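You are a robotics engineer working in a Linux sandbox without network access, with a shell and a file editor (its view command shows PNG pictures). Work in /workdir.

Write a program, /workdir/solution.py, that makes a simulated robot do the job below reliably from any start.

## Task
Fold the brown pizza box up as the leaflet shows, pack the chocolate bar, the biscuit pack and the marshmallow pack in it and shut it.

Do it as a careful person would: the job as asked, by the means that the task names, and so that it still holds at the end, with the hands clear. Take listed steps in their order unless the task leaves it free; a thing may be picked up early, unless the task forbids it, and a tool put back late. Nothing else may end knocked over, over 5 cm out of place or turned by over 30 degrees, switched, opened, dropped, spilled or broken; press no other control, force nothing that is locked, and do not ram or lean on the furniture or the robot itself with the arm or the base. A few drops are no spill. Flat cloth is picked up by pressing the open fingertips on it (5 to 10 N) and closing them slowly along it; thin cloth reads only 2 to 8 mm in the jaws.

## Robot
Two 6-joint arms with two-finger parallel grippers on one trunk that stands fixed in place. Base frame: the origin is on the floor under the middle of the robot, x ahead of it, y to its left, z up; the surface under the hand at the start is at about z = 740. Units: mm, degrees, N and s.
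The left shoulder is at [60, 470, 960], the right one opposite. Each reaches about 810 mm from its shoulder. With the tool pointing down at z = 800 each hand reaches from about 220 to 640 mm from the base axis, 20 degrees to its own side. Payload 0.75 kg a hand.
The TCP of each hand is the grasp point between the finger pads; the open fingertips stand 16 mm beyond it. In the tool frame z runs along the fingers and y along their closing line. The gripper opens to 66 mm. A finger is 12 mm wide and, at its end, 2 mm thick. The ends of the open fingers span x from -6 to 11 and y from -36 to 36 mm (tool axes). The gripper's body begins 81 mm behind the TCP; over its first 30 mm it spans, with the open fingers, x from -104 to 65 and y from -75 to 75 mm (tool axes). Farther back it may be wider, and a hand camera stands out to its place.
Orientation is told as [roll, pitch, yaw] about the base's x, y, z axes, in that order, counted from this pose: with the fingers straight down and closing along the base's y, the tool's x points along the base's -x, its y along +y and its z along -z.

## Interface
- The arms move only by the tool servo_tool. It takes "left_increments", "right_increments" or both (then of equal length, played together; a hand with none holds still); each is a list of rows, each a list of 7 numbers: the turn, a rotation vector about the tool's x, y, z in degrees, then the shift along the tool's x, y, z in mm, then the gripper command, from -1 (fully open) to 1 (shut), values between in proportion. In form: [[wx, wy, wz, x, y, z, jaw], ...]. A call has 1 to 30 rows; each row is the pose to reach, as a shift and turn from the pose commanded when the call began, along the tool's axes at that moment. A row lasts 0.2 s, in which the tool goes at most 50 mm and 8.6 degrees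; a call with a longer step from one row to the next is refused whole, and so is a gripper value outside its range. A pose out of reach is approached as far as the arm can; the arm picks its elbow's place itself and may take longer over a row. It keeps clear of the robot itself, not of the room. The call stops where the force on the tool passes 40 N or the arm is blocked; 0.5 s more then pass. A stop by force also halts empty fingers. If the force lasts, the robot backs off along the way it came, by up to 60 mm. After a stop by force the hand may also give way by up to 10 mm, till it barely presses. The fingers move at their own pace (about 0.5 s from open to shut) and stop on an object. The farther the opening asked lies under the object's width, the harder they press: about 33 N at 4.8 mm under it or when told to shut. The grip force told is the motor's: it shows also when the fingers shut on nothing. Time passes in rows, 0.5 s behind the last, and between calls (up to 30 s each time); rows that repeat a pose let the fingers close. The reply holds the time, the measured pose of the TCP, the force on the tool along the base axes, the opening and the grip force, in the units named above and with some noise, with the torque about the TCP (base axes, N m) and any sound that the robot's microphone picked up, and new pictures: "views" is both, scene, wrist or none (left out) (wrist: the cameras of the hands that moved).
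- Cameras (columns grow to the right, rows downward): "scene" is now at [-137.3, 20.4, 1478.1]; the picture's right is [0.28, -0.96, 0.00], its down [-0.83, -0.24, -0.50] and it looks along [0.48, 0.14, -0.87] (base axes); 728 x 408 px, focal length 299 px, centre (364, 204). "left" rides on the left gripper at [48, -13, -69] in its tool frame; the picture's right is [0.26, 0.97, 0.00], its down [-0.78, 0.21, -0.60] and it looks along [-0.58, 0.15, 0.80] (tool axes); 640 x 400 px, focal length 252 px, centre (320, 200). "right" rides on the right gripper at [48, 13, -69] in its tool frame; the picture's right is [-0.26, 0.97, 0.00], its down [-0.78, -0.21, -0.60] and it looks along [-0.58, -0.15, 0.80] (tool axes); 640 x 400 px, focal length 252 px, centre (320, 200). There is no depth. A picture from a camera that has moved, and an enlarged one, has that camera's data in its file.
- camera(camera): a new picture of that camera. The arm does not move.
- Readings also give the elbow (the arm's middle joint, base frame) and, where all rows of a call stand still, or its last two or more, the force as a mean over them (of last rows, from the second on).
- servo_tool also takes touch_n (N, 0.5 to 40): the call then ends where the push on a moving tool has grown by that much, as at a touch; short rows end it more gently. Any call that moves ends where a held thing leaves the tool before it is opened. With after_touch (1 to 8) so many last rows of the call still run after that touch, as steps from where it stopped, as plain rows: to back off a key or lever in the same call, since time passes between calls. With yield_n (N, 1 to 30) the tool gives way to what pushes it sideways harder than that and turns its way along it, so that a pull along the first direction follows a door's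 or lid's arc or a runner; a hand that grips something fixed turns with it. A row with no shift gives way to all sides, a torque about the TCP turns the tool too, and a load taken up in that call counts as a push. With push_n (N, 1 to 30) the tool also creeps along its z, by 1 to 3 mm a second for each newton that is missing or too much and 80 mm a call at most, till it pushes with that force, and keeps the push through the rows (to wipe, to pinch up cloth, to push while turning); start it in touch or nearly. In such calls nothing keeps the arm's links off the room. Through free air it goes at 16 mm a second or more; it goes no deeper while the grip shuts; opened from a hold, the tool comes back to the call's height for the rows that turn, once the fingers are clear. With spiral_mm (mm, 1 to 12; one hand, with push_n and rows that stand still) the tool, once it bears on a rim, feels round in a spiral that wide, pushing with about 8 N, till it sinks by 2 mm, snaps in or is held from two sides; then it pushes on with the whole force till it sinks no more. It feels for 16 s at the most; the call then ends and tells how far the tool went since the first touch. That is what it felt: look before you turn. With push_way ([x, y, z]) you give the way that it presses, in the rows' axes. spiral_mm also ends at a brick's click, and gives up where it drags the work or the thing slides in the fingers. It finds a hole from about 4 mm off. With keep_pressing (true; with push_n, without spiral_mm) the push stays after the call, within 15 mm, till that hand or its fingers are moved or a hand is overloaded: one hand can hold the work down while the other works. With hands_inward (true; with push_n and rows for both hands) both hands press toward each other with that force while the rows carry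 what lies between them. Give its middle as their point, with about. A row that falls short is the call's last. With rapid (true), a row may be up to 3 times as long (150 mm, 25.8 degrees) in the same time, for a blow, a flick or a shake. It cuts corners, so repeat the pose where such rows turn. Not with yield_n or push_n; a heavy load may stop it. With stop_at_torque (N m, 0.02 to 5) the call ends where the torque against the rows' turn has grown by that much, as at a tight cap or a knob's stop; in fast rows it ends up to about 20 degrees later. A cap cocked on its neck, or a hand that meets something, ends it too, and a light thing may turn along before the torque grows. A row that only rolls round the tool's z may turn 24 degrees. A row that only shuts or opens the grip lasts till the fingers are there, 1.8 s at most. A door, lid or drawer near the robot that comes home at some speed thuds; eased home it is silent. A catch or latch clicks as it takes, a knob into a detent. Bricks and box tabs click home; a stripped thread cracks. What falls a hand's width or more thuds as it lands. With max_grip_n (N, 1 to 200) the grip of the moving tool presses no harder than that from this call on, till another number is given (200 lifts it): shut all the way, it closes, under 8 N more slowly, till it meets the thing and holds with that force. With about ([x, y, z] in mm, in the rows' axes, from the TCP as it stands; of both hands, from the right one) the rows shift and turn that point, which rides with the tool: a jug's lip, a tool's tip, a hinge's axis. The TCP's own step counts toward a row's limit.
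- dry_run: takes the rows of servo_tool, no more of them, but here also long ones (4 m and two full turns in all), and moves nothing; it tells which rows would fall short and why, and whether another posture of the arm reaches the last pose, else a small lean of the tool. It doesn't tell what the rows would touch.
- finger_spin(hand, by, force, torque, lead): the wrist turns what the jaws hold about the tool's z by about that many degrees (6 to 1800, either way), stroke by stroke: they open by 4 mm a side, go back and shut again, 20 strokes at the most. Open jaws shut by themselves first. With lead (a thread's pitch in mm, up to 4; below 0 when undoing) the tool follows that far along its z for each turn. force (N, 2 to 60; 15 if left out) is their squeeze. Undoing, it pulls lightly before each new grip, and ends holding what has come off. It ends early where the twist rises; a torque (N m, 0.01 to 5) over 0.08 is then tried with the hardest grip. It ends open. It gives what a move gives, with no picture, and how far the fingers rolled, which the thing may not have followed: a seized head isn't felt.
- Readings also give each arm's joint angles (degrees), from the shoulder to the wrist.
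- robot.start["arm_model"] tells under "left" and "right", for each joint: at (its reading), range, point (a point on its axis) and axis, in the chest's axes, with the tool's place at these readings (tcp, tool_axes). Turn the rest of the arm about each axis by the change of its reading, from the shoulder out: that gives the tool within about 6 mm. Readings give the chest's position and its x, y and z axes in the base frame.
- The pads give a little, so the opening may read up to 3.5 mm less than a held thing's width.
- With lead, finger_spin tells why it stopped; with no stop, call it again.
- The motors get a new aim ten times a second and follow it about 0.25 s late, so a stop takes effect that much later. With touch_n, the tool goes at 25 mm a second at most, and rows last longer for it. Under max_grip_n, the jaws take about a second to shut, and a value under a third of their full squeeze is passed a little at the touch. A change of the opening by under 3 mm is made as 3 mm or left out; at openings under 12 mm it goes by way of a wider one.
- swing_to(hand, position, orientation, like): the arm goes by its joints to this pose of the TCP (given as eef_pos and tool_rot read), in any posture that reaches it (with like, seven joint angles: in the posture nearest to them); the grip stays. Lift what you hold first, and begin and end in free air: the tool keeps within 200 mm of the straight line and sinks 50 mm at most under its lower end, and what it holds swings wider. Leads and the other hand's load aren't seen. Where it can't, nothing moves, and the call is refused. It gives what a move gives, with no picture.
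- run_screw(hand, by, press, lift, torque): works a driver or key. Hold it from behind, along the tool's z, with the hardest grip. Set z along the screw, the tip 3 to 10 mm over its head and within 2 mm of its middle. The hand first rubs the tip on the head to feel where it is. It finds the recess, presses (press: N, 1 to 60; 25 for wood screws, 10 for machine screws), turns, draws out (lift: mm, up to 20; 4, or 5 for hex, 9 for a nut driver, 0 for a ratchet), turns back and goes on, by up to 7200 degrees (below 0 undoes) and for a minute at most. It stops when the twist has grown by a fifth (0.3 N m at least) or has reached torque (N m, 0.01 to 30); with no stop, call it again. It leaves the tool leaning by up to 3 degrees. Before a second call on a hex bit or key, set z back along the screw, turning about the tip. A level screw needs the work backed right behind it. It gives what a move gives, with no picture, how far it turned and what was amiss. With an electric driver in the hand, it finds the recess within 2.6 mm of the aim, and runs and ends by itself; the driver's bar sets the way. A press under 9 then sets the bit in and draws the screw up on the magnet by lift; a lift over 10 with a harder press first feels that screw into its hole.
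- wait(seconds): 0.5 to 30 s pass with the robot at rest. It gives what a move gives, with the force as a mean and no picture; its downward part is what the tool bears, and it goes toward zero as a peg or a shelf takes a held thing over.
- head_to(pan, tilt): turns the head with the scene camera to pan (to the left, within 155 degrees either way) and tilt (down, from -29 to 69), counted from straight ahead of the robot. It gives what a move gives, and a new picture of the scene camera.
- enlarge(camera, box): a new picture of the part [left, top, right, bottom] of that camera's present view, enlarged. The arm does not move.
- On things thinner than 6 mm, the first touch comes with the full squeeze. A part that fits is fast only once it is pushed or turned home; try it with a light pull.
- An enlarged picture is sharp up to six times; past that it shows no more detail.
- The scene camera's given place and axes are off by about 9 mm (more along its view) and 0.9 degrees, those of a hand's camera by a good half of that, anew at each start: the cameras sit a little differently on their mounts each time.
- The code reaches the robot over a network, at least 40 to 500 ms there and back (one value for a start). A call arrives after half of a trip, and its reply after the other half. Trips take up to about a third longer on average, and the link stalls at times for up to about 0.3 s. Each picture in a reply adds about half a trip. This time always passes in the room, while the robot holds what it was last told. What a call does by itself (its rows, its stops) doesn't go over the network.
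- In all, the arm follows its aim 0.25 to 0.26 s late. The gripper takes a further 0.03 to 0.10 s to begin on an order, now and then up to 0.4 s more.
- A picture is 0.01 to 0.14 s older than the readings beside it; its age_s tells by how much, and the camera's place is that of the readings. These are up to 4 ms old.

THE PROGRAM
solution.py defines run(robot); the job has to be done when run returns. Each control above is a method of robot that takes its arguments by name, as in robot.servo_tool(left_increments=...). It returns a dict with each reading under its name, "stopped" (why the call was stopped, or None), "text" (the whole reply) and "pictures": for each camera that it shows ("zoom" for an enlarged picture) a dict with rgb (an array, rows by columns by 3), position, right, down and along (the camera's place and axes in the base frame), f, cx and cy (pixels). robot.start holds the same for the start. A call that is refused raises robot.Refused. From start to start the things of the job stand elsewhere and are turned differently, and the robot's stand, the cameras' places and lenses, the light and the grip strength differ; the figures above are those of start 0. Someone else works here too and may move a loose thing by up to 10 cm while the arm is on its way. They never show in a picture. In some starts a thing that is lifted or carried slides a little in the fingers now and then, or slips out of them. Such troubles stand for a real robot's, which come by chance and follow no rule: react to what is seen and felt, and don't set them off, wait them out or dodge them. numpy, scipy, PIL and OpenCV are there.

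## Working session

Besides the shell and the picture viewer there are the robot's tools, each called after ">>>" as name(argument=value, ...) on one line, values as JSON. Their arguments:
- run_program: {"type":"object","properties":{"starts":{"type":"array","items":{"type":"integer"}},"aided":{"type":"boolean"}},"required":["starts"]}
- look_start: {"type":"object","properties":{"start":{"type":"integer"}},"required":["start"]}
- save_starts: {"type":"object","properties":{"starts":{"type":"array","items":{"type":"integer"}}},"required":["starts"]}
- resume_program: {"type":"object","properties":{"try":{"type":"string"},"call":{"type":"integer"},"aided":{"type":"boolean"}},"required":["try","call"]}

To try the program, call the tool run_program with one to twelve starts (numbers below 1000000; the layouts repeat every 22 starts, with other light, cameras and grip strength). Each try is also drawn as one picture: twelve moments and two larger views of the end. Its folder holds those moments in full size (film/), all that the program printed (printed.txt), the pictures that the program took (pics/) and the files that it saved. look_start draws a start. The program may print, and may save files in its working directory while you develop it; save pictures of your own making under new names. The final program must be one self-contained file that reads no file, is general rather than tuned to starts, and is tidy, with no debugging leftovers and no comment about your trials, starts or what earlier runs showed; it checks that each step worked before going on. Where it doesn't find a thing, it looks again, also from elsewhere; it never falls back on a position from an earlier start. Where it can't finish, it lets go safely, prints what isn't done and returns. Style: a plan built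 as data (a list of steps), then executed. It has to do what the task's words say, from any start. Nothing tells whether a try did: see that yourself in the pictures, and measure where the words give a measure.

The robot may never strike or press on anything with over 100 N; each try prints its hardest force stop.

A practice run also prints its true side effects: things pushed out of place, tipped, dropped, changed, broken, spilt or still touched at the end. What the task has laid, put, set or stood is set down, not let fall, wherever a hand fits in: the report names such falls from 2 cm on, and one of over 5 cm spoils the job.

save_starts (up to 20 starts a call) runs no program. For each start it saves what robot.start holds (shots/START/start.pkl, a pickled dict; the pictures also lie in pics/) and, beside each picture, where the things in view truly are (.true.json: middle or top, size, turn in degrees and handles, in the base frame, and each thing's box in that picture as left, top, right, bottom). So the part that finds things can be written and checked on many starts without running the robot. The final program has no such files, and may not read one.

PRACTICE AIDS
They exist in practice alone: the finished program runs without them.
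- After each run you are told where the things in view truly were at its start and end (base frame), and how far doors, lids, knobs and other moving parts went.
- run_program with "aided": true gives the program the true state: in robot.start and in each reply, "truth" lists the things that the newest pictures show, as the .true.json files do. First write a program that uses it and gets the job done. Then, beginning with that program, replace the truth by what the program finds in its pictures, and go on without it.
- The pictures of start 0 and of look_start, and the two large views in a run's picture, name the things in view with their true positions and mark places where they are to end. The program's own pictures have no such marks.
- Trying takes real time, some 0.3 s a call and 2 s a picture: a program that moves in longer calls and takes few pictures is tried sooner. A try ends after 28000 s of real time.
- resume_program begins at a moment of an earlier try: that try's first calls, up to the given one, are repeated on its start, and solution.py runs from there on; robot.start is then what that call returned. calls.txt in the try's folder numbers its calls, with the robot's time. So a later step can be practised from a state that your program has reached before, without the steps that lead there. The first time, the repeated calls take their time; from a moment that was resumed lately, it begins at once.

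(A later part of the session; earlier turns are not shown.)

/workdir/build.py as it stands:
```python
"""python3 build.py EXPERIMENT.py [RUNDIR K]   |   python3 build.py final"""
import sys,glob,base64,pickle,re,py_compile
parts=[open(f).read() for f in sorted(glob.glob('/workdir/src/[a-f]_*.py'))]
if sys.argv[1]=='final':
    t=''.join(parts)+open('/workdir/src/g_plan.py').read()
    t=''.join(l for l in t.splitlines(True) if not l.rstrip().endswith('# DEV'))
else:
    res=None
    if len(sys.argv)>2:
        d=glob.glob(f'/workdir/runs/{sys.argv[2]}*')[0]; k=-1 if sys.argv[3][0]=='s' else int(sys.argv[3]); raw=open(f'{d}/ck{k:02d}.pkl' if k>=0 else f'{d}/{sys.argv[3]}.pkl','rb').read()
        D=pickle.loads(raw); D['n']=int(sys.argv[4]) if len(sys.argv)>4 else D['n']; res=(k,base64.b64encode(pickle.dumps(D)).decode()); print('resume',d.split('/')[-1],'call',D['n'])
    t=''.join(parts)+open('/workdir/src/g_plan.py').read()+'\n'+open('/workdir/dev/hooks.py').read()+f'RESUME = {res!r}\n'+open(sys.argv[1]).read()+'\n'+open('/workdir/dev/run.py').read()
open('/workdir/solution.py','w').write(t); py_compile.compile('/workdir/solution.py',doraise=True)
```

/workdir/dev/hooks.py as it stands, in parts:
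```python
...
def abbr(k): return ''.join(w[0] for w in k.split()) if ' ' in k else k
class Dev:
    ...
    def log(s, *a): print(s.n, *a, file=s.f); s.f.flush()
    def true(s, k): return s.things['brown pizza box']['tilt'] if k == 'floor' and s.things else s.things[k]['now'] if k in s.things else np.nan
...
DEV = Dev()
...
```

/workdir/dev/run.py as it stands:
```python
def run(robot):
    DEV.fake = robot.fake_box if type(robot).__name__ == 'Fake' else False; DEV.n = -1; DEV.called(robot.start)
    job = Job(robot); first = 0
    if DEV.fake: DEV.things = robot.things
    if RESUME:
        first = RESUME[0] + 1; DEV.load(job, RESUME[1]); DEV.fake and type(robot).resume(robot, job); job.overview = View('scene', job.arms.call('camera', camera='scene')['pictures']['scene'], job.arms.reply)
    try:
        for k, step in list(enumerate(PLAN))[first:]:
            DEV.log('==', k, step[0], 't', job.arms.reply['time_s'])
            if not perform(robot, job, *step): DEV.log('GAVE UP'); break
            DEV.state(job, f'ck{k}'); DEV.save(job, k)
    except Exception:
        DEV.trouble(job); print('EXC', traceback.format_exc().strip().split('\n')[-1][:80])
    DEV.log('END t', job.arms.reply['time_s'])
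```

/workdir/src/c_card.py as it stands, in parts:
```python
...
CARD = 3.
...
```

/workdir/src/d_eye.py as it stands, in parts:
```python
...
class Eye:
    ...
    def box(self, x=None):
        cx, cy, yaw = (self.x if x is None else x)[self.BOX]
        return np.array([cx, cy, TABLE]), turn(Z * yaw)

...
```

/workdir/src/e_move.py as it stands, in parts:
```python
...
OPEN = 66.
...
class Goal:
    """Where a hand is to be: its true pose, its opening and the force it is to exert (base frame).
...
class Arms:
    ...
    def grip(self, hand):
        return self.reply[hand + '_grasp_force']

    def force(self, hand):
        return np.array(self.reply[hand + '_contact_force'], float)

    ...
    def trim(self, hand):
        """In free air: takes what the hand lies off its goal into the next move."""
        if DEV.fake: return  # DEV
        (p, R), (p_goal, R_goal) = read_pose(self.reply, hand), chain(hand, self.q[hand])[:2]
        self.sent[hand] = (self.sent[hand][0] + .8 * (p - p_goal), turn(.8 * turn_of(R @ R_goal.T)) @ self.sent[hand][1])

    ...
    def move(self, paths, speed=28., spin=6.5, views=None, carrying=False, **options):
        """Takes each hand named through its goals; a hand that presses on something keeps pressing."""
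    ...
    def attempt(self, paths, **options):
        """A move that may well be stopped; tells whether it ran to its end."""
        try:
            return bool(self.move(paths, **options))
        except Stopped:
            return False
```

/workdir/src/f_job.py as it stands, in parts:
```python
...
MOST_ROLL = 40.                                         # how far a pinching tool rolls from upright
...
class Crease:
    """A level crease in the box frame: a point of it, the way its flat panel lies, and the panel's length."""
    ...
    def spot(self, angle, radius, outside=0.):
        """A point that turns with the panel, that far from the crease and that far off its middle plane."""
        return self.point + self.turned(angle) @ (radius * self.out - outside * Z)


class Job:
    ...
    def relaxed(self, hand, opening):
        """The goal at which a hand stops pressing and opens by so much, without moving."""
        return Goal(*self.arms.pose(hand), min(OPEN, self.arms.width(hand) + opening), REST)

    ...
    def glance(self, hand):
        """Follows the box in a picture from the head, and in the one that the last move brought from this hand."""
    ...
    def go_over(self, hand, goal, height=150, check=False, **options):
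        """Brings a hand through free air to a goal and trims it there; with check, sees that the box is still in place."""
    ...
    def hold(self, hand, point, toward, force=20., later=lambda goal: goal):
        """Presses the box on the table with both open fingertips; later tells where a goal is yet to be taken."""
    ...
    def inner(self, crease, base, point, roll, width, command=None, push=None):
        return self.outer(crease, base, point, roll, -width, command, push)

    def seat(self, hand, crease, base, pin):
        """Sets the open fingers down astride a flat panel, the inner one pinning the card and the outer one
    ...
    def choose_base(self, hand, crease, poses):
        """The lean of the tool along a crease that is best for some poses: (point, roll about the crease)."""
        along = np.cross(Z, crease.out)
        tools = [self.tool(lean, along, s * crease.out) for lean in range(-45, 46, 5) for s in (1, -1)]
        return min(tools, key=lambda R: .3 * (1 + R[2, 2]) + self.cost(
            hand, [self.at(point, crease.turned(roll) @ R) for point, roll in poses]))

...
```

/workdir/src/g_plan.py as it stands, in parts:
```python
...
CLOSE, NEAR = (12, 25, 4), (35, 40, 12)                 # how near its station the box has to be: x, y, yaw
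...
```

```bash
cd /workdir; ./S 069
```

```text
# 069_start0
3 sought box [381.3 -26.4 157.5] 1.0 [374.0, -32.0, 741.0] 157.0 0 
57 gauge right side 88.9 0.15 90.9 92.3
117 gauge left side 91.7 0.13 92.6 90.8
131 gauge right front ear -40.8 0.16 -40.7 -39.1
147 gauge right side 87.7 0.15 91.0 90.8
147 gauge right front ear 86.0 0.17 87.0 83.1
147 gauge left front ear -44.2 0.15 -44.4 -43.5
163 gauge left side 92.1 0.14 93.0 91.4
163 gauge left front ear 87.2 0.16 85.1 84.0
163 gauge right back ear -44.3 0.14 -41.3 -39.5
179 gauge right side 88.4 0.15 91.0 91.3
179 gauge right back ear 85.1 0.15 87.0 84.4
179 gauge left back ear -44.5 0.16 -43.8 -43.8
195 gauge left side 91.9 0.14 92.5 91.1
195 gauge left back ear 83.4 0.16 85.0 84.4
210 STOP stopped in row 29 (left hand): the held thing left the tool; the commanded pose is now the measured one
211 STOP stopped in row 1 (left hand): the held thing left the tool; the commanded pose is now the measured one
226 poor hand fit 0.23
238 poor hand fit 0.28
247 STOP stopped in row 27 (left hand): the held thing left the tool; the commanded pose is now the measured one
250 poor hand fit 0.26
262 poor hand fit 0.28
274 poor hand fit 0.4
286 poor hand fit 0.2
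297 poor hand fit 0.38
309 poor hand fit 0.41
318 TROUBLE perform raise_front take pry <run_path>.Failed: the inner could not be lifted
329 poor hand fit 0.43
342 poor hand fit 0.43
354 poor hand fit 0.44
368 poor hand fit 0.43
380 poor hand fit 0.44
392 poor hand fit 0.23
406 poor hand fit 0.43
418 poor hand fit 0.4
430 poor hand fit 0.4
442 poor hand fit 0.4
453 TROUBLE perform raise_front take pry <run_path>.Failed: the inner could not be lifted
456 GAVE UP
456 END t 953.1
# 069_start10
3 sought box [390.9 -86.7 202.7] 0.99 [385.0, -90.0, 741.0] 203.0 0 
72 gauge right side 89.6 0.12 91.1 92.6
115 gauge left side 90.1 0.11 91.2 89.4
128 gauge right front ear -44.8 0.14 -44.4 -42.0
144 gauge right side 88.1 0.13 90.1 90.6
144 gauge right front ear 88.8 0.13 87.0 83.9
144 gauge left front ear -23.0 0.12 -43.0 -21.9
160 gauge left side 91.8 0.11 92.4 91.0
160 gauge left front ear 90.6 0.14 87.8 86.7
160 gauge right back ear -43.4 0.12 -42.2 -42.2
176 gauge right side 87.9 0.12 91.0 90.5
176 gauge right back ear 84.8 0.13 87.0 86.0
176 gauge left back ear -22.9 0.13 -22.4 -22.2
192 gauge left side 92.0 0.11 92.7 91.2
192 gauge left back ear 85.5 0.14 86.6 87.7
211 poor hand fit 0.39
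228 TEXT ['heard: click, click']
337 gauge left wing 97.1 0.13 98.3 95.3
377 gauge right wing 96.9 0.13 97.0 98.1
392 END t 980.4
# 069_start15
3 sought box [462.1 -76.1 195.1] 0.99 [450.0, -85.0, 741.0] 195.0 0 
104 gauge right side 88.9 0.12 91.0 91.8
151 poor hand fit 0.04
161 poor hand fit 0.0
170 poor hand fit 0.0
179 poor hand fit 0.0
190 poor hand fit 0.0
199 poor hand fit 0.0
209 poor hand fit 0.01
218 poor hand fit 0.0
227 poor hand fit 0.0
235 TROUBLE perform stand_side stand take pry <run_path>.Failed: the left side could not be lifted
237 TEXT ['heard: thud, thud']
240 sought box [863.5 -11.1 207.6] 0.02 [194.0, -86.0, 152.0] 331.0 140 floor -0~0/140 rs 91~1/92 rfe -44~0/-41 rbe -42~0/-33 ls 1~5/46
242 sought box [845.8 -16.1 201.4] 0.02 [194.0, -86.0, 152.0] 331.0 140 floor -0~0/140 rs 91~1/92 rfe -44~0/-41 rbe -42~0/-33 ls 3~6/46
244 sought box [839.3 26.1 168.9] 0.03 [194.0, -86.0, 152.0] 331.0 140 floor -0~0/140 rs 91~1/92 rfe -44~0/-41 rbe -42~0/-33 ls 2~6/46
244 TROUBLE perform recheck seek_box <run_path>.Failed: the box is not to be seen
245 GAVE UP
245 END t 620.2
# 069_start19
3 sought box [409.1 -24.1 146.8] 0.93 [412.0, -27.0, 741.0] 146.0 0 
104 gauge right side 88.7 0.12 90.4 91.7
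218 gauge left side 92.0 0.1 93.1 91.2
234 gauge right front ear -41.4 0.15 -42.3 -40.8
250 gauge right side 88.2 0.12 90.5 90.8
250 gauge right front ear 86.0 0.15 87.0 83.7
250 gauge left front ear -43.8 0.13 -43.9 -43.4
266 gauge left side 92.1 0.11 92.8 91.3
266 gauge left front ear -42.6 0.13 87.0 -43.4
266 TROUBLE perform fold_ear <run_path>.Failed: the left front ear does not stay folded
268 gauge left front ear -43.6 0.13 -43.4 -43.4
284 gauge left side 92.1 0.11 92.8 91.3
284 gauge left front ear -42.5 0.13 87.0 -43.4
284 TROUBLE perform fold_ear <run_path>.Failed: the left front ear does not stay folded
285 GAVE UP
285 END t 702.7
# 069_start4
3 sought box [424.9 -7.9 182.5] 0.98 [418.0, -15.0, 741.0] 182.0 0 
68 gauge right side 89.5 0.1 91.4 92.7
104 gauge left side 92.3 0.1 93.4 91.0
104 gauge right front ear -46.0 0.12 -44.5 -42.5
120 gauge right side 88.2 0.12 90.7 91.1
120 gauge right front ear 88.4 0.13 87.0 83.5
120 gauge left front ear -44.5 0.12 -44.2 -43.4
136 gauge left side 92.0 0.11 92.5 90.9
136 gauge left front ear 86.0 0.14 84.1 82.5
136 gauge right back ear -47.3 0.11 -43.9 -42.7
152 gauge right side 88.2 0.12 91.0 91.0
152 gauge right back ear 85.4 0.14 87.0 85.5
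152 gauge left back ear -44.1 0.13 -43.6 -43.8
168 gauge left side 92.0 0.1 92.5 90.9
168 gauge left back ear 84.1 0.13 85.8 85.4
199 STOP stopped in row 1 (left hand): the held thing left the tool; the commanded pose is now the measured one
209 TEXT ['heard: click, click']
313 gauge left wing 78.4 0.09 97.0 75.6
313 TROUBLE perform stand_wing stand <run_path>.Failed: the left wing does not stay upright
346 gauge left wing 97.6 0.12 98.5 95.6
388 gauge right wing 96.8 0.13 97.1 98.3
403 END t 1019.7
# 069_start7
3 sought box [467.5 -76.7 180.9] 0.99 [466.0, -68.0, 741.0] 181.0 0 
90 gauge right side 88.2 0.13 92.0 91.4
179 poor hand fit 0.02
190 poor hand fit 0.0
200 poor hand fit 0.0
210 poor hand fit 0.0
222 poor hand fit 0.0
234 poor hand fit 0.0
242 poor hand fit 0.0
254 poor hand fit 0.0
265 poor hand fit 0.06
276 TROUBLE perform stand_side stand take pry <run_path>.Failed: the left side could not be lifted
281 sought box [329.4 -64.3 163.4] 0.5 [323.0, -63.0, 743.0] 165.0 4 floor 0~0/4 rs 87~2/90 rfe -38~3/-26 rbe -39~4/-20 ls 10~4/47
285 sought box [326.6 -65.4 163.9] 0.55 [323.0, -63.0, 743.0] 165.0 4 floor 0~0/4 rs 87~1/90 rfe -39~2/-26 rbe -39~4/-20 ls 16~2/47
294 STOP stopped in row 4 (right hand): the force on the tool passed its limit at 40 N (the readings are from after the stop); th
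299 sought box [322.5 -63.2 165.7] 0.86 [327.0, -63.0, 742.0] 166.0 0 rs 87~1/87 rfe -38~2/-26 rbe -39~4/-20 ls 18~2/47
312 STOP stopped in row 4 (right hand): the force on the tool passed its limit at 44 N (the readings are from after the stop); th
317 sought box [324.4 -61.9 166.3] 0.9 [328.0, -62.0, 742.0] 166.0 0 rs 88~1/87 rfe -37~2/-26 rbe -39~4/-20 ls 22~1/47
351 poor hand fit 0.0
363 poor hand fit 0.0
372 poor hand fit 0.0
384 poor hand fit 0.0
396 poor hand fit 0.0
405 poor hand fit 0.0
415 poor hand fit 0.0
426 poor hand fit 0.0
436 poor hand fit 0.0
447 poor hand fit 0.0
455 TROUBLE perform stand_side stand take pry <run_path>.Failed: the left side could not be lifted
457 GAVE UP
457 END t 935.4
```

```bash
cd /workdir; ./S 069_start15 "==|seat|closed|rolled|glanced|pried|pinched|base" 150 | sed 's/ rs [0-9]*~.*ls/ ls/; s/ rfe.*//' | sed -n 2,62p
```

```text
0 == 0 find the blank t 0.0
3 == 1 find where the hands truly are t 5.9
10 == 2 stand the right side up t 36.9
39 base [0. -0.3 -0.9] [0. -0.9 0.3]
41 glanced box [422.5 -52.2 182.4] 0.62 [422.0, -58.0, 741.0] 182.0 0 
47 seat -0.6 -42 r [148 42 -1] [82 39 2] F [0 -1 20] w 65.9 g 0.1 rs 0.0
48 closed 61.0 r [143 42 0] [82 39 2] F [0 0 25] w 61.6 g 10.0 rs 0.2
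49 rolled 45.0 57.9 r [116 40 26] [85 40 3] F [2 0 17] w 38.2 g 0.1 rs 0.0
51 glanced box [419.1 -54.7 182.7] 0.64 [418.0, -60.0, 742.0] 182.0 0 
57 seat -1.3 -41 r [148 40 -1] [82 38 2] F [-2 -3 22] w 65.9 g 0.9 rs 0.0
58 closed 61.1 r [143 41 -1] [83 38 2] F [-1 -3 22] w 60.1 g 9.7 rs 0.0
59 rolled 46.0 57.8 r [116 39 25] [87 39 3] F [-3 -2 14] w 37.1 g 0.1 rs 0.0
61 glanced box [416.2 -56.2 182.9] 0.62 [415.0, -62.0, 742.0] 182.0 0 
68 seat -0.8 -40 r [148 40 -1] [82 38 2] F [-2 -2 20] w 65.9 g 0.1 rs 0.0
69 closed 61.0 r [143 41 0] [83 38 2] F [0 0 21] w 59.3 g 10.8 rs 0.0
70 rolled 45.0 57.9 r [116 38 25] [86 38 3] F [0 0 13] w 37.1 g 0.1 rs 6.3
72 glanced box [416.4 -57. 182.8] 0.64 [415.0, -63.0, 741.0] 182.0 0 rs 6~1/6
79 seat -0.4 -38 r [147 40 -1] [81 38 1] F [-2 -2 20] w 65.9 g 0.9 rs 6.3
80 closed 61.0 r [142 41 0] [81 38 2] F [0 -2 21] w 60.8 g 10.0 rs 6.5
81 rolled 45.0 57.9 r [129 40 35] [87 38 3] F [6 4 22] w 52.6 g 8.1 rs 50.7
83 pried box [417.6 -56.5 182.6] 0.68 [416.0, -62.0, 742.0] 182.0 0 rs 23~1/23
84 pinched r [94 35 43] [92 35 43] F [3 3 1] w 2.0 g 33.3 rs 85.9
104 == 3 stand the left side up t 270.0
104 base [0. -0.6 -0.8] [0. -0.8 0.6]
106 glanced box [415.8 -58.8 182.5] 0.87 [414.0, -64.0, 742.0] 182.0 0
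113 seat -1.3 -31 r [-81 59 0] [-147 60 -2] F [-6 -4 20] w 65.5 g 0.1 ls 1.2
114 closed 61.1 r [-81 59 1] [-142 61 -2] F [-2 -2 19] w 60.8 g 9.5 ls 1.1
115 rolled 46.0 57.8 r [-83 61 2] [-114 61 25] F [2 1 14] w 38.2 g 0.1 ls 2.3
117 glanced box [414.4 -59.4 182. ] 0.9 [413.0, -65.0, 742.0] 181.0 0
122 seat -2.3 -32 r [-79 59 1] [-145 57 -2] F [-5 -2 22] w 65.5 g 0.0 ls 2.3
123 closed 61.1 r [-79 59 1] [-142 59 -2] F [-5 -4 19] w 62.4 g 9.7 ls 2.3
124 rolled 47.0 57.7 r [-83 63 2] [-113 62 25] F [3 2 15] w 37.4 g 0.1 ls 6.7
126 glanced box [412. -60.1 180.3] 0.94 [411.0, -66.0, 742.0] 180.0 0
129 seat -2.8 -27 r [-80 58 1] [-146 57 -2] F [-4 -1 18] w 65.5 g 0.1 ls 6.7
130 closed 61.1 r [-82 58 1] [-142 58 -2] F [-3 -2 14] w 60.1 g 8.2 ls 6.8
131 rolled 47.0 57.7 r [-87 64 3] [-124 65 31] F [0 1 14] w 46.4 g 10.8 ls 44.9
133 pried box [405.3 -62.4 178.7] 0.91 [404.0, -68.0, 742.0] 178.0 0
134 pinched r [-91 58 39] [-91 58 39] F [-5 -3 -3] w 0.0 g 25.7 ls 19.6
138 glanced box [377.7 -63.4 179.7] 0.84 [377.0, -69.0, 742.0] 179.0 0
147 seat -0.8 -33 r [-81 59 1] [-146 60 -2] F [-1 0 23] w 65.5 g 0.1 ls 19.6
148 closed 61.0 r [-81 59 1] [-138 60 -1] F [-2 -3 25] w 57.3 g 9.8 ls 19.5
149 rolled 45.0 57.9 r [-88 65 3] [-123 66 28] F [-3 0 15] w 43.3 g 9.5 ls 60.0
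151 glanced box [370.6 -66. 178.7] 0.04 [369.0, -71.0, 742.0] 178.0 0
157 seat -1.8 -31 r [-81 58 1] [-146 59 -1] F [-6 -5 20] w 65.5 g 0.1 ls 28.5
158 closed 61.1 r [-81 58 1] [-136 59 -2] F [-2 -2 22] w 54.2 g 4.3 ls 28.5
159 rolled 46.0 57.8 r [-88 65 2] [-119 65 26] F [-2 1 13] w 38.6 g 2.5 ls 71.9
161 glanced box [362.6 -65.9 178.4] 0.0 [362.0, -71.0, 742.0] 178.0 0
166 seat -2.3 -32 r [-82 59 1] [-147 59 -2] F [-7 -4 19] w 65.5 g 0.0 ls 35.4
167 closed 61.1 r [-84 59 1] [-135 60 -2] F [-1 0 23] w 50.7 g 5.3 ls 35.4
168 rolled 47.0 57.7 r [-85 63 2] [-115 63 25] F [2 2 15] w 37.4 g 0.1 ls 84.4
170 glanced box [354.3 -67.6 178.1] 0.0 [353.0, -73.0, 742.0] 178.0 0
175 seat -2.3 -33 r [-81 59 1] [-147 58 -2] F [-6 -3 20] w 65.5 g 0.1 ls 42.6
176 closed 61.1 r [-83 59 1] [-137 59 -2] F [-4 -2 22] w 55.0 g 5.0 ls 42.6
177 rolled 47.0 57.7 r [-83 61 2] [-114 62 25] F [-3 -3 11] w 39.0 g 0.1 ls 85.1
179 glanced box [340. -69.8 178.3] 0.0 [339.0, -75.0, 742.0] 178.0 0
186 seat -1.3 -34 r [-82 59 0] [-148 61 -2] F [-6 -2 21] w 65.5 g 0.1 ls 45.2
187 closed 61.1 r [-83 59 0] [-133 60 -2] F [1 1 29] w 50.3 g 5.7 ls 45.1
188 rolled 46.0 57.8 r [-85 61 2] [-114 61 24] F [-2 -3 12] w 36.7 g 0.2 ls 86.0
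190 glanced box [334.3 -69.9 177.4] 0.0 [328.0, -75.0, 742.0] 178.0 0
195 seat -2.3 -34 r [-80 59 1] [-146 58 -1] F [-5 -2 22] w 65.5 g 0.2 ls 46.8
196 closed 61.1 r [-82 59 1] [-139 59 -1] F [-2 -2 23] w 57.3 g 6.5 ls 46.8
```

```bash
cd /workdir; for d in runs/069*; do echo -n "${d##*/}: "; grep -E "rolled|pinched|==" $d/log.txt | awk '/==/{printf "| "} /rolled/{printf "%s%s(%d,%d) ", $(NF-1), int($NF), $(NF-4), $(NF-2)} /pinched/{printf "P%d/%d ", $NF, $(NF-4)}' | sed 's/| | [| ]*/| /g'; echo; done
```

```text
069_start0: | rs46(55,8) P86/2 | ls0(37,0) ls12(36,0) ls50(47,10) P65/6 | inner8(33,0) inner50(39,9) inner63(40,11) inner74(34,1) inner79(33,0) inner78(34,0) inner81(33,0) inner78(34,0) inner82(33,0) inner78(35,0) inner80(33,0) inner77(35,0) inner79(34,0) inner78(35,0) inner79(34,0) inner79(34,0) inner79(34,0) inner79(35,0) inner78(35,0) inner78(35,0) 
069_start10: | rs46(55,8) P86/1 | ls13(36,0) ls53(46,9) P85/1 | inner33(50,9) P77/1 | flap0(29,0) flap40(39,8) P87/1 | lw0(29,0) lw2(28,0) lw7(28,0) lw47(39,9) P67/5 | rw2(28,0) rw48(44,7) P87/2 | 
069_start15: | rs0(38,0) rs0(37,0) rs6(37,0) rs50(52,8) P85/2 | ls2(38,0) ls6(37,0) ls44(46,10) P19/0 ls60(43,9) ls71(38,2) ls84(37,0) ls85(39,0) ls86(36,0) ls81(39,0) ls80(37,0) ls80(37,0) ls81(37,0) ls80(38,0) 
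069_start19: | rs2(37,0) rs45(51,6) P86/1 | ls0(36,0) ls1(38,0) ls0(38,0) ls1(38,0) ls1(36,0) ls2(38,0) ls0(36,0) ls6(39,0) ls41(46,10) P69/4 | 
069_start4: | rs3(36,0) rs47(51,9) P85/2 | ls39(47,9) P64/6 | inner8(47,0) inner46(49,9) P72/1 | flap9(29,0) flap49(39,11) P87/2 | lw0(28,0) lw1(28,0) lw6(29,0) lw45(39,8) P63/5 P88/1 | rw1(29,0) rw47(44,10) P88/2 | 
069_start7: | rs0(38,0) rs0(37,0) rs14(38,0) rs58(50,9) P85/1 | ls0(37,0) ls0(38,0) ls0(39,0) ls0(37,0) ls1(39,0) ls8(37,0) ls47(46,13) P20/0 ls62(42,9) ls74(36,0) ls85(37,0) ls83(36,0) ls86(36,0) ls85(37,0) ls85(36,0) ls83(37,0) ls80(36,0) ls75(40,0) ls84(37,0) ls83(37,0) ls85(37,0) ls82(38,0) ls84(36,0) ls82(37,0) ls84(37,0) ls84(37,0) ls81(37,0) ls80(39,0) 
```

```bash
cd /workdir
cat > dev/x2.py <<'E'
VAR = [(11, 0, 1.1, 0), (11, 2, 1.1, 0), (11, 2, .5, 0), (13, 2, 1.1, 8), (13, 0, 1.1, 8), (8, 3.5, 1.1, 0)]
def trial(job):
    arms, hand = job.arms, 'right'
    job.hold('left', np.array([0, -125, CARD]), Y, 20)
    cs = [Crease('left side', (-91.5, 57), -X, 51.5), Crease('right side', (91.5, 35), X, 51.5), Crease('left wing', (-87.3, 272), -X, 43.2), Crease('right wing', (87.3, 272), X, 43.2), Crease('flap', (0, 331), Y, 41.7)]
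    for c, crease in enumerate(cs):
        base = job.choose_base(hand, crease, [(crease.spot(roll, 25), roll) for roll in (0, 20, 29, 38)] + [(crease.spot(162, 35), MOST_ROLL), (crease.spot(0, 25) + 130 * Z, 0)])
        inset = 9.5; pin = crease.point - inset * crease.out + CARD / 2 * Z
        def goal(roll, width, command=None, push=None): return job.inner(crease, base, pin, roll, width, command, push)
        job.go_over(hand, job.inner(crease, base, pin + 25 * Z, 0, OPEN, OPEN), views='wrist')
        for k in range(6):
            v = (k + c + int(job.robot_seed)) % 6; grip, dip, rate, inward = VAR[v]
            if k % 3 == 0: job.glance(hand)
            roll = job.seat(hand, crease, base, pin); r0 = roll; before = DEV.true(crease.name)
            width = crease.length + inset; push = arms.goal[hand].push[2] * Z
            arms.move({hand: [goal(roll, width - 2, width - 14), Goal(), Goal(), Goal()]}, max_grip_n=grip)
            w0 = arms.width(hand); push = push - inward * crease.out
            rolls = ([roll, roll] if inward else []) + ([roll - dip / 2, roll - dip, roll - dip] + list(np.arange(roll - dip, roll, .8)) if dip else []) + list(np.arange(roll + rate, roll + 6.01, rate))
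            arms.attempt({hand: [goal(r, width - 2, None, push) for r in rolls]}); a1 = DEV.true(crease.name); w1 = arms.width(hand); g1 = arms.grip(hand)
            arms.attempt({hand: [goal(r, width - 2, None, push) for r in np.arange(roll + 6 + rate, roll + 13.3, rate)] + [Goal()] * 4}); a2 = DEV.true(crease.name)
            DEV.log('TRY', v, abbr(crease.name), f'lean {np.degrees(np.arccos(-base[2, 2])):.0f} r0 {r0:.1f} pre {before:.1f} a {a1:.1f} {a2:.1f} w {w0 - width:.1f} {w1 - width:.1f} {arms.width(hand) - width:.1f} g {g1:.0f} {arms.grip(hand):.0f} F', np.int32(job.eye.box()[1].T @ arms.force(hand)))
            arms.move({hand: [job.relaxed(hand, 0), Goal(width=OPEN), Goal(), job.inner(crease, base, pin + 25 * Z, roll + 10, OPEN), job.inner(crease, base, pin + 25 * Z, 0, OPEN), Goal()]}, spin=5, views='wrist' if k == 2 else None)
            arms.trim(hand)
def seed(job): job.robot_seed = job.eye.x[30]
PLAN = PLAN[:2] + [('seed', None, seed, ()), ('trial', CLOSE, trial, ())]
E
python3 build.py dev/x2.py && python3 dev/fake2.py 7; grep -c TRY tmp/log.txt; grep -E "TROUBLE|TRY" tmp/log.txt | head -3
```

```text
start 7 calls 519 pics 31 s 497  
30
39 TRY 4 ls lean 15 r0 2.5 pre nan a nan nan w -14.0 -14.0 -14.0 g 10 10 F [0 0 0]
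55 TRY 5 ls lean 15 r0 2.5 pre nan a nan nan w -14.0 -14.0 -14.0 g 10 10 F [0 0 0]
71 TRY 0 ls lean 15 r0 2.5 pre nan a nan nan w -14.0 -14.0 -14.0 g 10 10 F [0 0 0]
```

>>> run_program(starts=[4,7,15], aided=true)

```text
start 4: the program ran to its end; ended at 524 s after 228 calls; force stops 2, the hardest at 52 N; side effects: none; picture: runs/070_start4/film.png
truly, at the start (base frame, mm): brown pizza box middle [418.0, -15.0, 741.0], turned -178.0 degrees; chocolate bar middle [315.0, 324.0, 748.0], turned -45.0 degrees; brown pizza box inside top [418.0, -17.0, 743.0], turned -178.0 degrees; biscuit pack middle [441.0, 355.0, 751.0], turned 83.0 degrees; marshmallow pack middle [556.0, 320.0, 751.0], turned 75.0 degrees; brown pizza box right side middle [301.0, -20.0, 741.0], turned to 0.0 degrees (shut 90.0, open 0.0); brown pizza box right front ear middle [295.0, 102.0, 741.0], turned to -0.0 degrees (shut 90.0, open 0.0); brown pizza box right back ear middle [306.0, -142.0, 741.0], turned to 0.0 degrees (shut 90.0, open 0.0); brown pizza box front wall middle [412.0, 107.0, 741.0], turned to -0.0 degrees (shut 90.0, open 0.0); brown pizza box wall top middle [411.0, 136.0, 741.0], turned to -0.0 degrees (shut 90.0, open 0.0); brown pizza box back wall middle [423.0, -137.0, 741.0], turned to -0.0 degrees (shut 90.0, open 0.0); brown pizza box inner wall middle [410.0, 164.0, 741.0], turned to 0.0 degrees (shut 90.0, open 0.0); brown pizza box left side middle [535.0, -10.0, 741.0], turned to 0.0 degrees (shut 90.0, open 0.0); brown pizza box right lid wing middle [321.0, -262.0, 741.0], turned to 0.0 degrees (shut 90.0, open 0.0); brown pizza box left front ear middle [529.0, 112.0, 741.0], turned to -0.0 degrees (shut 90.0, open 0.0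); brown pizza box left back ear middle [540.0, -132.0, 741.0], turned to 0.0 degrees (shut 90.0, open 0.0)
truly, at the end (base frame, mm): brown pizza box middle [406.0, -47.0, 742.0], turned 176.0 degrees; chocolate bar middle [315.0, 324.0, 748.0], turned -45.0 degrees; brown pizza box inside top [405.0, -49.0, 743.0], turned 176.0 degrees; biscuit pack middle [441.0, 355.0, 751.0], turned 83.0 degrees; marshmallow pack middle [556.0, 320.0, 751.0], turned 75.0 degrees; brown pizza box lid flap middle [379.0, -398.0, 742.0], turned to 0.0 degrees (shut 90.0, open 0.0); brown pizza box right lid wing middle [280.0, -281.0, 742.0], turned to 0.1 degrees (shut 90.0, open 0.0); brown pizza box lid middle [387.0, -286.0, 741.0], turned to -0.0 degrees (shut 90.0, open 0.0); brown pizza box left lid wing middle [494.0, -297.0, 742.0], turned to 0.1 degrees (shut 90.0, open 0.0); brown pizza box inner wall middle [419.0, 132.0, 742.0], turned to -0.0 degrees (shut 90.0, open 0.0); brown pizza box right back ear middle [280.0, -160.0, 743.0], turned to 0.0 degrees (shut 90.0, open 0.0); brown pizza box right front ear middle [298.0, 84.0, 743.0], turned to 0.0 degrees (shut 90.0, open 0.0); brown pizza box back wall middle [396.0, -169.0, 742.0], turned to 0.0 degrees (shut 90.0, open 0.0); brown pizza box wall top middle [417.0, 104.0, 742.0], turned to 0.3 degrees (shut 90.0, open 0.0); brown pizza box front wall middle [415.0, 75.0, 742.0], turned to 0.0 degrees (shut 90.0, open 0.0); brown pizza box left back ear middle [513.0, -177.0, 742.0], turned to 0.0 degrees (shut 90.0, open 0.0)
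truly, parts that move: brown pizza box right side turns from 90 (shut) to 0 (open) degrees: 0 at the start, 0 to 17 on the way, 3 at the end; brown pizza box right front ear turns from 90 (shut) to 0 (open) degrees: -0 at the start, -0 to -0 on the way, 0 at the end; brown pizza box right back ear turns from 90 (shut) to 0 (open) degrees: 0 at the start, 0 to 0 on the way, 0 at the end; brown pizza box front wall turns from 90 (shut) to 0 (open) degrees: -0 at the start, -0 to -0 on the way, 0 at the end; brown pizza box wall top turns from 90 (shut) to 0 (open) degrees: -0 at the start, -0 to 0.3 on the way, 0.3 at the end; brown pizza box back wall turns from 90 (shut) to 0 (open) degrees: -0 at the start, -0 to -0 on the way, 0 at the end; brown pizza box inner wall turns from 90 (shut) to 0 (open) degrees: 0 at the start, 0 to 0 on the way, -0 at the end; brown pizza box left side turns from 90 (shut) to 0 (open) degrees: 0 at the start, 0 to 14.3 on the way, 0 at the end
trial: a move was stopped: stopped in row 2 (right hand): the force on the tool passed its limit at 52 N (the readings are from after the stop); the commanded pose is now the measured one
trial: a move was stopped: stopped in row 2 (right hand): the force on the tool passed its limit at 50 N (the readings are from after the stop); the commanded pose is now the measured one

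start 7: the program ran to its end; ended at 1211 s after 645 calls; force stops 2, the hardest at 54 N; side effects: none; picture: runs/070_start7/film.png
truly, at the start (base frame, mm): brown pizza box middle [466.0, -68.0, 741.0], turned -179.0 degrees; chocolate bar middle [562.0, 355.0, 748.0], turned 2.0 degrees; brown pizza box inside top [466.0, -70.0, 743.0], turned -179.0 degrees; biscuit pack middle [369.0, 295.0, 751.0], turned -180.0 degrees; marshmallow pack middle [568.0, 227.0, 751.0], turned -14.0 degrees; brown pizza box right side middle [349.0, -70.0, 741.0], turned to 0.0 degrees (shut 90.0, open 0.0); brown pizza box right front ear middle [347.0, 52.0, 741.0], turned to -0.0 degrees (shut 90.0, open 0.0); brown pizza box front wall middle [464.0, 54.0, 741.0], turned to -0.0 degrees (shut 90.0, open 0.0); brown pizza box right back ear middle [352.0, -192.0, 741.0], turned to 0.0 degrees (shut 90.0, open 0.0); brown pizza box wall top middle [464.0, 83.0, 741.0], turned to -0.0 degrees (shut 90.0, open 0.0); brown pizza box back wall middle [469.0, -190.0, 741.0], turned to -0.0 degrees (shut 90.0, open 0.0); brown pizza box inner wall middle [463.0, 112.0, 741.0], turned to 0.0 degrees (shut 90.0, open 0.0); brown pizza box left side middle [584.0, -66.0, 741.0], turned to 0.0 degrees (shut 90.0, open 0.0); brown pizza box left front ear middle [581.0, 57.0, 741.0], turned to -0.0 degrees (shut 90.0, open 0.0); brown pizza box right lid wing middle [364.0, -313.0, 741.0], turned to 0.0 degrees (shut 90.0, open 0.0); brown pizza box left back ear middle [586.0, -188.0, 741.0], turned to 0.0 degrees (shut 90.0, open 0.0)
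truly, at the end (base frame, mm): brown pizza box middle [405.0, -47.0, 742.0], turned 172.0 degrees; chocolate bar middle [562.0, 355.0, 748.0], turned 2.0 degrees; brown pizza box inside top [405.0, -48.0, 743.0], turned 172.0 degrees; biscuit pack middle [369.0, 295.0, 751.0], turned -180.0 degrees; marshmallow pack middle [568.0, 227.0, 751.0], turned -14.0 degrees; brown pizza box lid flap middle [356.0, -395.0, 742.0], turned to 2.5 degrees (shut 90.0, open 0.0); brown pizza box right lid wing middle [265.0, -272.0, 742.0], turned to 0.1 degrees (shut 90.0, open 0.0); brown pizza box lid middle [372.0, -284.0, 741.0], turned to 0.0 degrees (shut 90.0, open 0.0); brown pizza box left lid wing middle [477.0, -302.0, 744.0], turned to 6.3 degrees (shut 90.0, open 0.0); brown pizza box inner wall middle [431.0, 131.0, 742.0], turned to -0.0 degrees (shut 90.0, open 0.0); brown pizza box right front ear middle [307.0, 91.0, 745.0], turned to -0.0 degrees (shut 90.0, open 0.0); brown pizza box right back ear middle [273.0, -151.0, 745.0], turned to -0.0 degrees (shut 90.0, open 0.0); brown pizza box back wall middle [388.0, -168.0, 742.0], turned to 0.0 degrees (shut 90.0, open 0.0); brown pizza box wall top middle [427.0, 103.0, 742.0], turned to 0.4 degrees (shut 90.0, open 0.0); brown pizza box front wall middle [423.0, 74.0, 742.0], turned to -0.0 degrees (shut 90.0, open 0.0); brown pizza box left back ear middle [504.0, -184.0, 742.0], turned to -0.0 degrees (shut 90.0, open 0.0)
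truly, parts that move: brown pizza box right side turns from 90 (shut) to 0 (open) degrees: 0 at the start, 0 to 22.3 on the way, 7.9 at the end; brown pizza box right front ear turns from 90 (shut) to 0 (open) degrees: -0 at the start, -0 to -0 on the way, -0 at the end; brown pizza box front wall turns from 90 (shut) to 0 (open) degrees: -0 at the start, -0 to -0 on the way, -0 at the end; brown pizza box right back ear turns from 90 (shut) to 0 (open) degrees: 0 at the start, 0 to 0 on the way, -0 at the end; brown pizza box wall top turns from 90 (shut) to 0 (open) degrees: -0 at the start, -0 to 0.4 on the way, 0.4 at the end; brown pizza box back wall turns from 90 (shut) to 0 (open) degrees: -0 at the start, -0.1 to -0 on the way, 0 at the end; brown pizza box inner wall turns from 90 (shut) to 0 (open) degrees: 0 at the start, 0 to 0 on the way, -0 at the end; brown pizza box left side turns from 90 (shut) to 0 (open) degrees: 0 at the start, 0 to 14.9 on the way, 0 at the end
trial: a move was stopped: stopped in row 2 (right hand): the force on the tool passed its limit at 54 N (the readings are from after the stop); the commanded pose is now the measured one
trial: a move was stopped: stopped in row 2 (right hand): the force on the tool passed its limit at 50 N (the readings are from after the stop); the commanded pose is now the measured one

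start 15: the program ran to its end; ended at 1116 s after 461 calls; force stops 2, the hardest at 52 N; side effects: none; picture: runs/070_start15/film.png
truly, at the start (base frame, mm): brown pizza box middle [450.0, -85.0, 741.0], turned -165.0 degrees; chocolate bar middle [369.0, 263.0, 748.0], turned 92.0 degrees; brown pizza box inside top [451.0, -86.0, 743.0], turned -165.0 degrees; biscuit pack middle [543.0, 279.0, 751.0], turned -107.0 degrees; marshmallow pack middle [685.0, 267.0, 751.0], turned 78.0 degrees; brown pizza box right front ear middle [306.0, 4.0, 741.0], turned to -0.0 degrees (shut 90.0, open 0.0); brown pizza box right side middle [337.0, -114.0, 741.0], turned to -0.0 degrees (shut 90.0, open 0.0); brown pizza box front wall middle [419.0, 34.0, 741.0], turned to -0.0 degrees (shut 90.0, open 0.0); brown pizza box wall top middle [412.0, 62.0, 741.0], turned to -0.0 degrees (shut 90.0, open 0.0); brown pizza box right back ear middle [368.0, -232.0, 741.0], turned to 0.0 degrees (shut 90.0, open 0.0); brown pizza box inner wall middle [405.0, 89.0, 741.0], turned to 0.0 degrees (shut 90.0, open 0.0); brown pizza box back wall middle [481.0, -203.0, 741.0], turned to -0.0 degrees (shut 90.0, open 0.0); brown pizza box left front ear middle [532.0, 64.0, 741.0], turned to -0.0 degrees (shut 90.0, open 0.0); brown pizza box left side middle [564.0, -55.0, 741.0], turned to 0.0 degrees (shut 90.0, open 0.0); brown pizza box right lid wing middle [408.0, -347.0, 741.0], turned to 0.0 degrees (shut 90.0, open 0.0); brown pizza box left back ear middle [595.0, -173.0, 741.0], turned to 0.0 degrees (shut 90.0, open 0.0)
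truly, at the end (base frame, mm): brown pizza box middle [404.0, -56.0, 742.0], turned 173.0 degrees; chocolate bar middle [369.0, 263.0, 748.0], turned 92.0 degrees; brown pizza box inside top [403.0, -57.0, 743.0], turned 173.0 degrees; biscuit pack middle [543.0, 279.0, 751.0], turned -107.0 degrees; marshmallow pack middle [685.0, 267.0, 751.0], turned 78.0 degrees; brown pizza box lid flap middle [361.0, -405.0, 742.0], turned to 0.1 degrees (shut 90.0, open 0.0); brown pizza box right lid wing middle [268.0, -284.0, 742.0], turned to 0.7 degrees (shut 90.0, open 0.0); brown pizza box lid middle [375.0, -293.0, 741.0], turned to 0.0 degrees (shut 90.0, open 0.0); brown pizza box left lid wing middle [480.0, -310.0, 744.0], turned to 6.7 degrees (shut 90.0, open 0.0); brown pizza box inner wall middle [425.0, 122.0, 742.0], turned to -0.0 degrees (shut 90.0, open 0.0); brown pizza box right back ear middle [273.0, -163.0, 745.0], turned to -0.0 degrees (shut 90.0, open 0.0); brown pizza box right front ear middle [302.0, 80.0, 745.0], turned to -0.0 degrees (shut 90.0, open 0.0); brown pizza box back wall middle [389.0, -177.0, 742.0], turned to -0.0 degrees (shut 90.0, open 0.0); brown pizza box wall top middle [422.0, 94.0, 742.0], turned to 0.3 degrees (shut 90.0, open 0.0); brown pizza box front wall middle [418.0, 66.0, 742.0], turned to 0.0 degrees (shut 90.0, open 0.0); brown pizza box left back ear middle [505.0, -191.0, 742.0], turned to 0.0 degrees (shut 90.0, open 0.0)
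truly, parts that move: brown pizza box right front ear turns from 90 (shut) to 0 (open) degrees: -0 at the start, -0 to -0 on the way, -0 at the end; brown pizza box right side turns from 90 (shut) to 0 (open) degrees: -0 at the start, -0 to 23 on the way, 8.3 at the end; brown pizza box front wall turns from 90 (shut) to 0 (open) degrees: -0 at the start, -0 to -0 on the way, 0 at the end; brown pizza box wall top turns from 90 (shut) to 0 (open) degrees: -0 at the start, -0 to 0.3 on the way, 0.3 at the end; brown pizza box right back ear turns from 90 (shut) to 0 (open) degrees: 0 at the start, 0 to 0 on the way, -0 at the end; brown pizza box inner wall turns from 90 (shut) to 0 (open) degrees: 0 at the start, 0 to 0 on the way, -0 at the end; brown pizza box back wall turns from 90 (shut) to 0 (open) degrees: -0 at the start, -0.1 to -0 on the way, -0 at the end; brown pizza box left front ear turns from 90 (shut) to 0 (open) degrees: -0 at the start, -0 to -0 on the way, 0 at the end
trial: a move was stopped: stopped in row 2 (right hand): the force on the tool passed its limit at 52 N (the readings are from after the stop); the commanded pose is now the measured one
trial: a move was stopped: stopped in row 2 (right hand): the force on the tool passed its limit at 51 N (the readings are from after the stop); the commanded pose is now the measured one
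```

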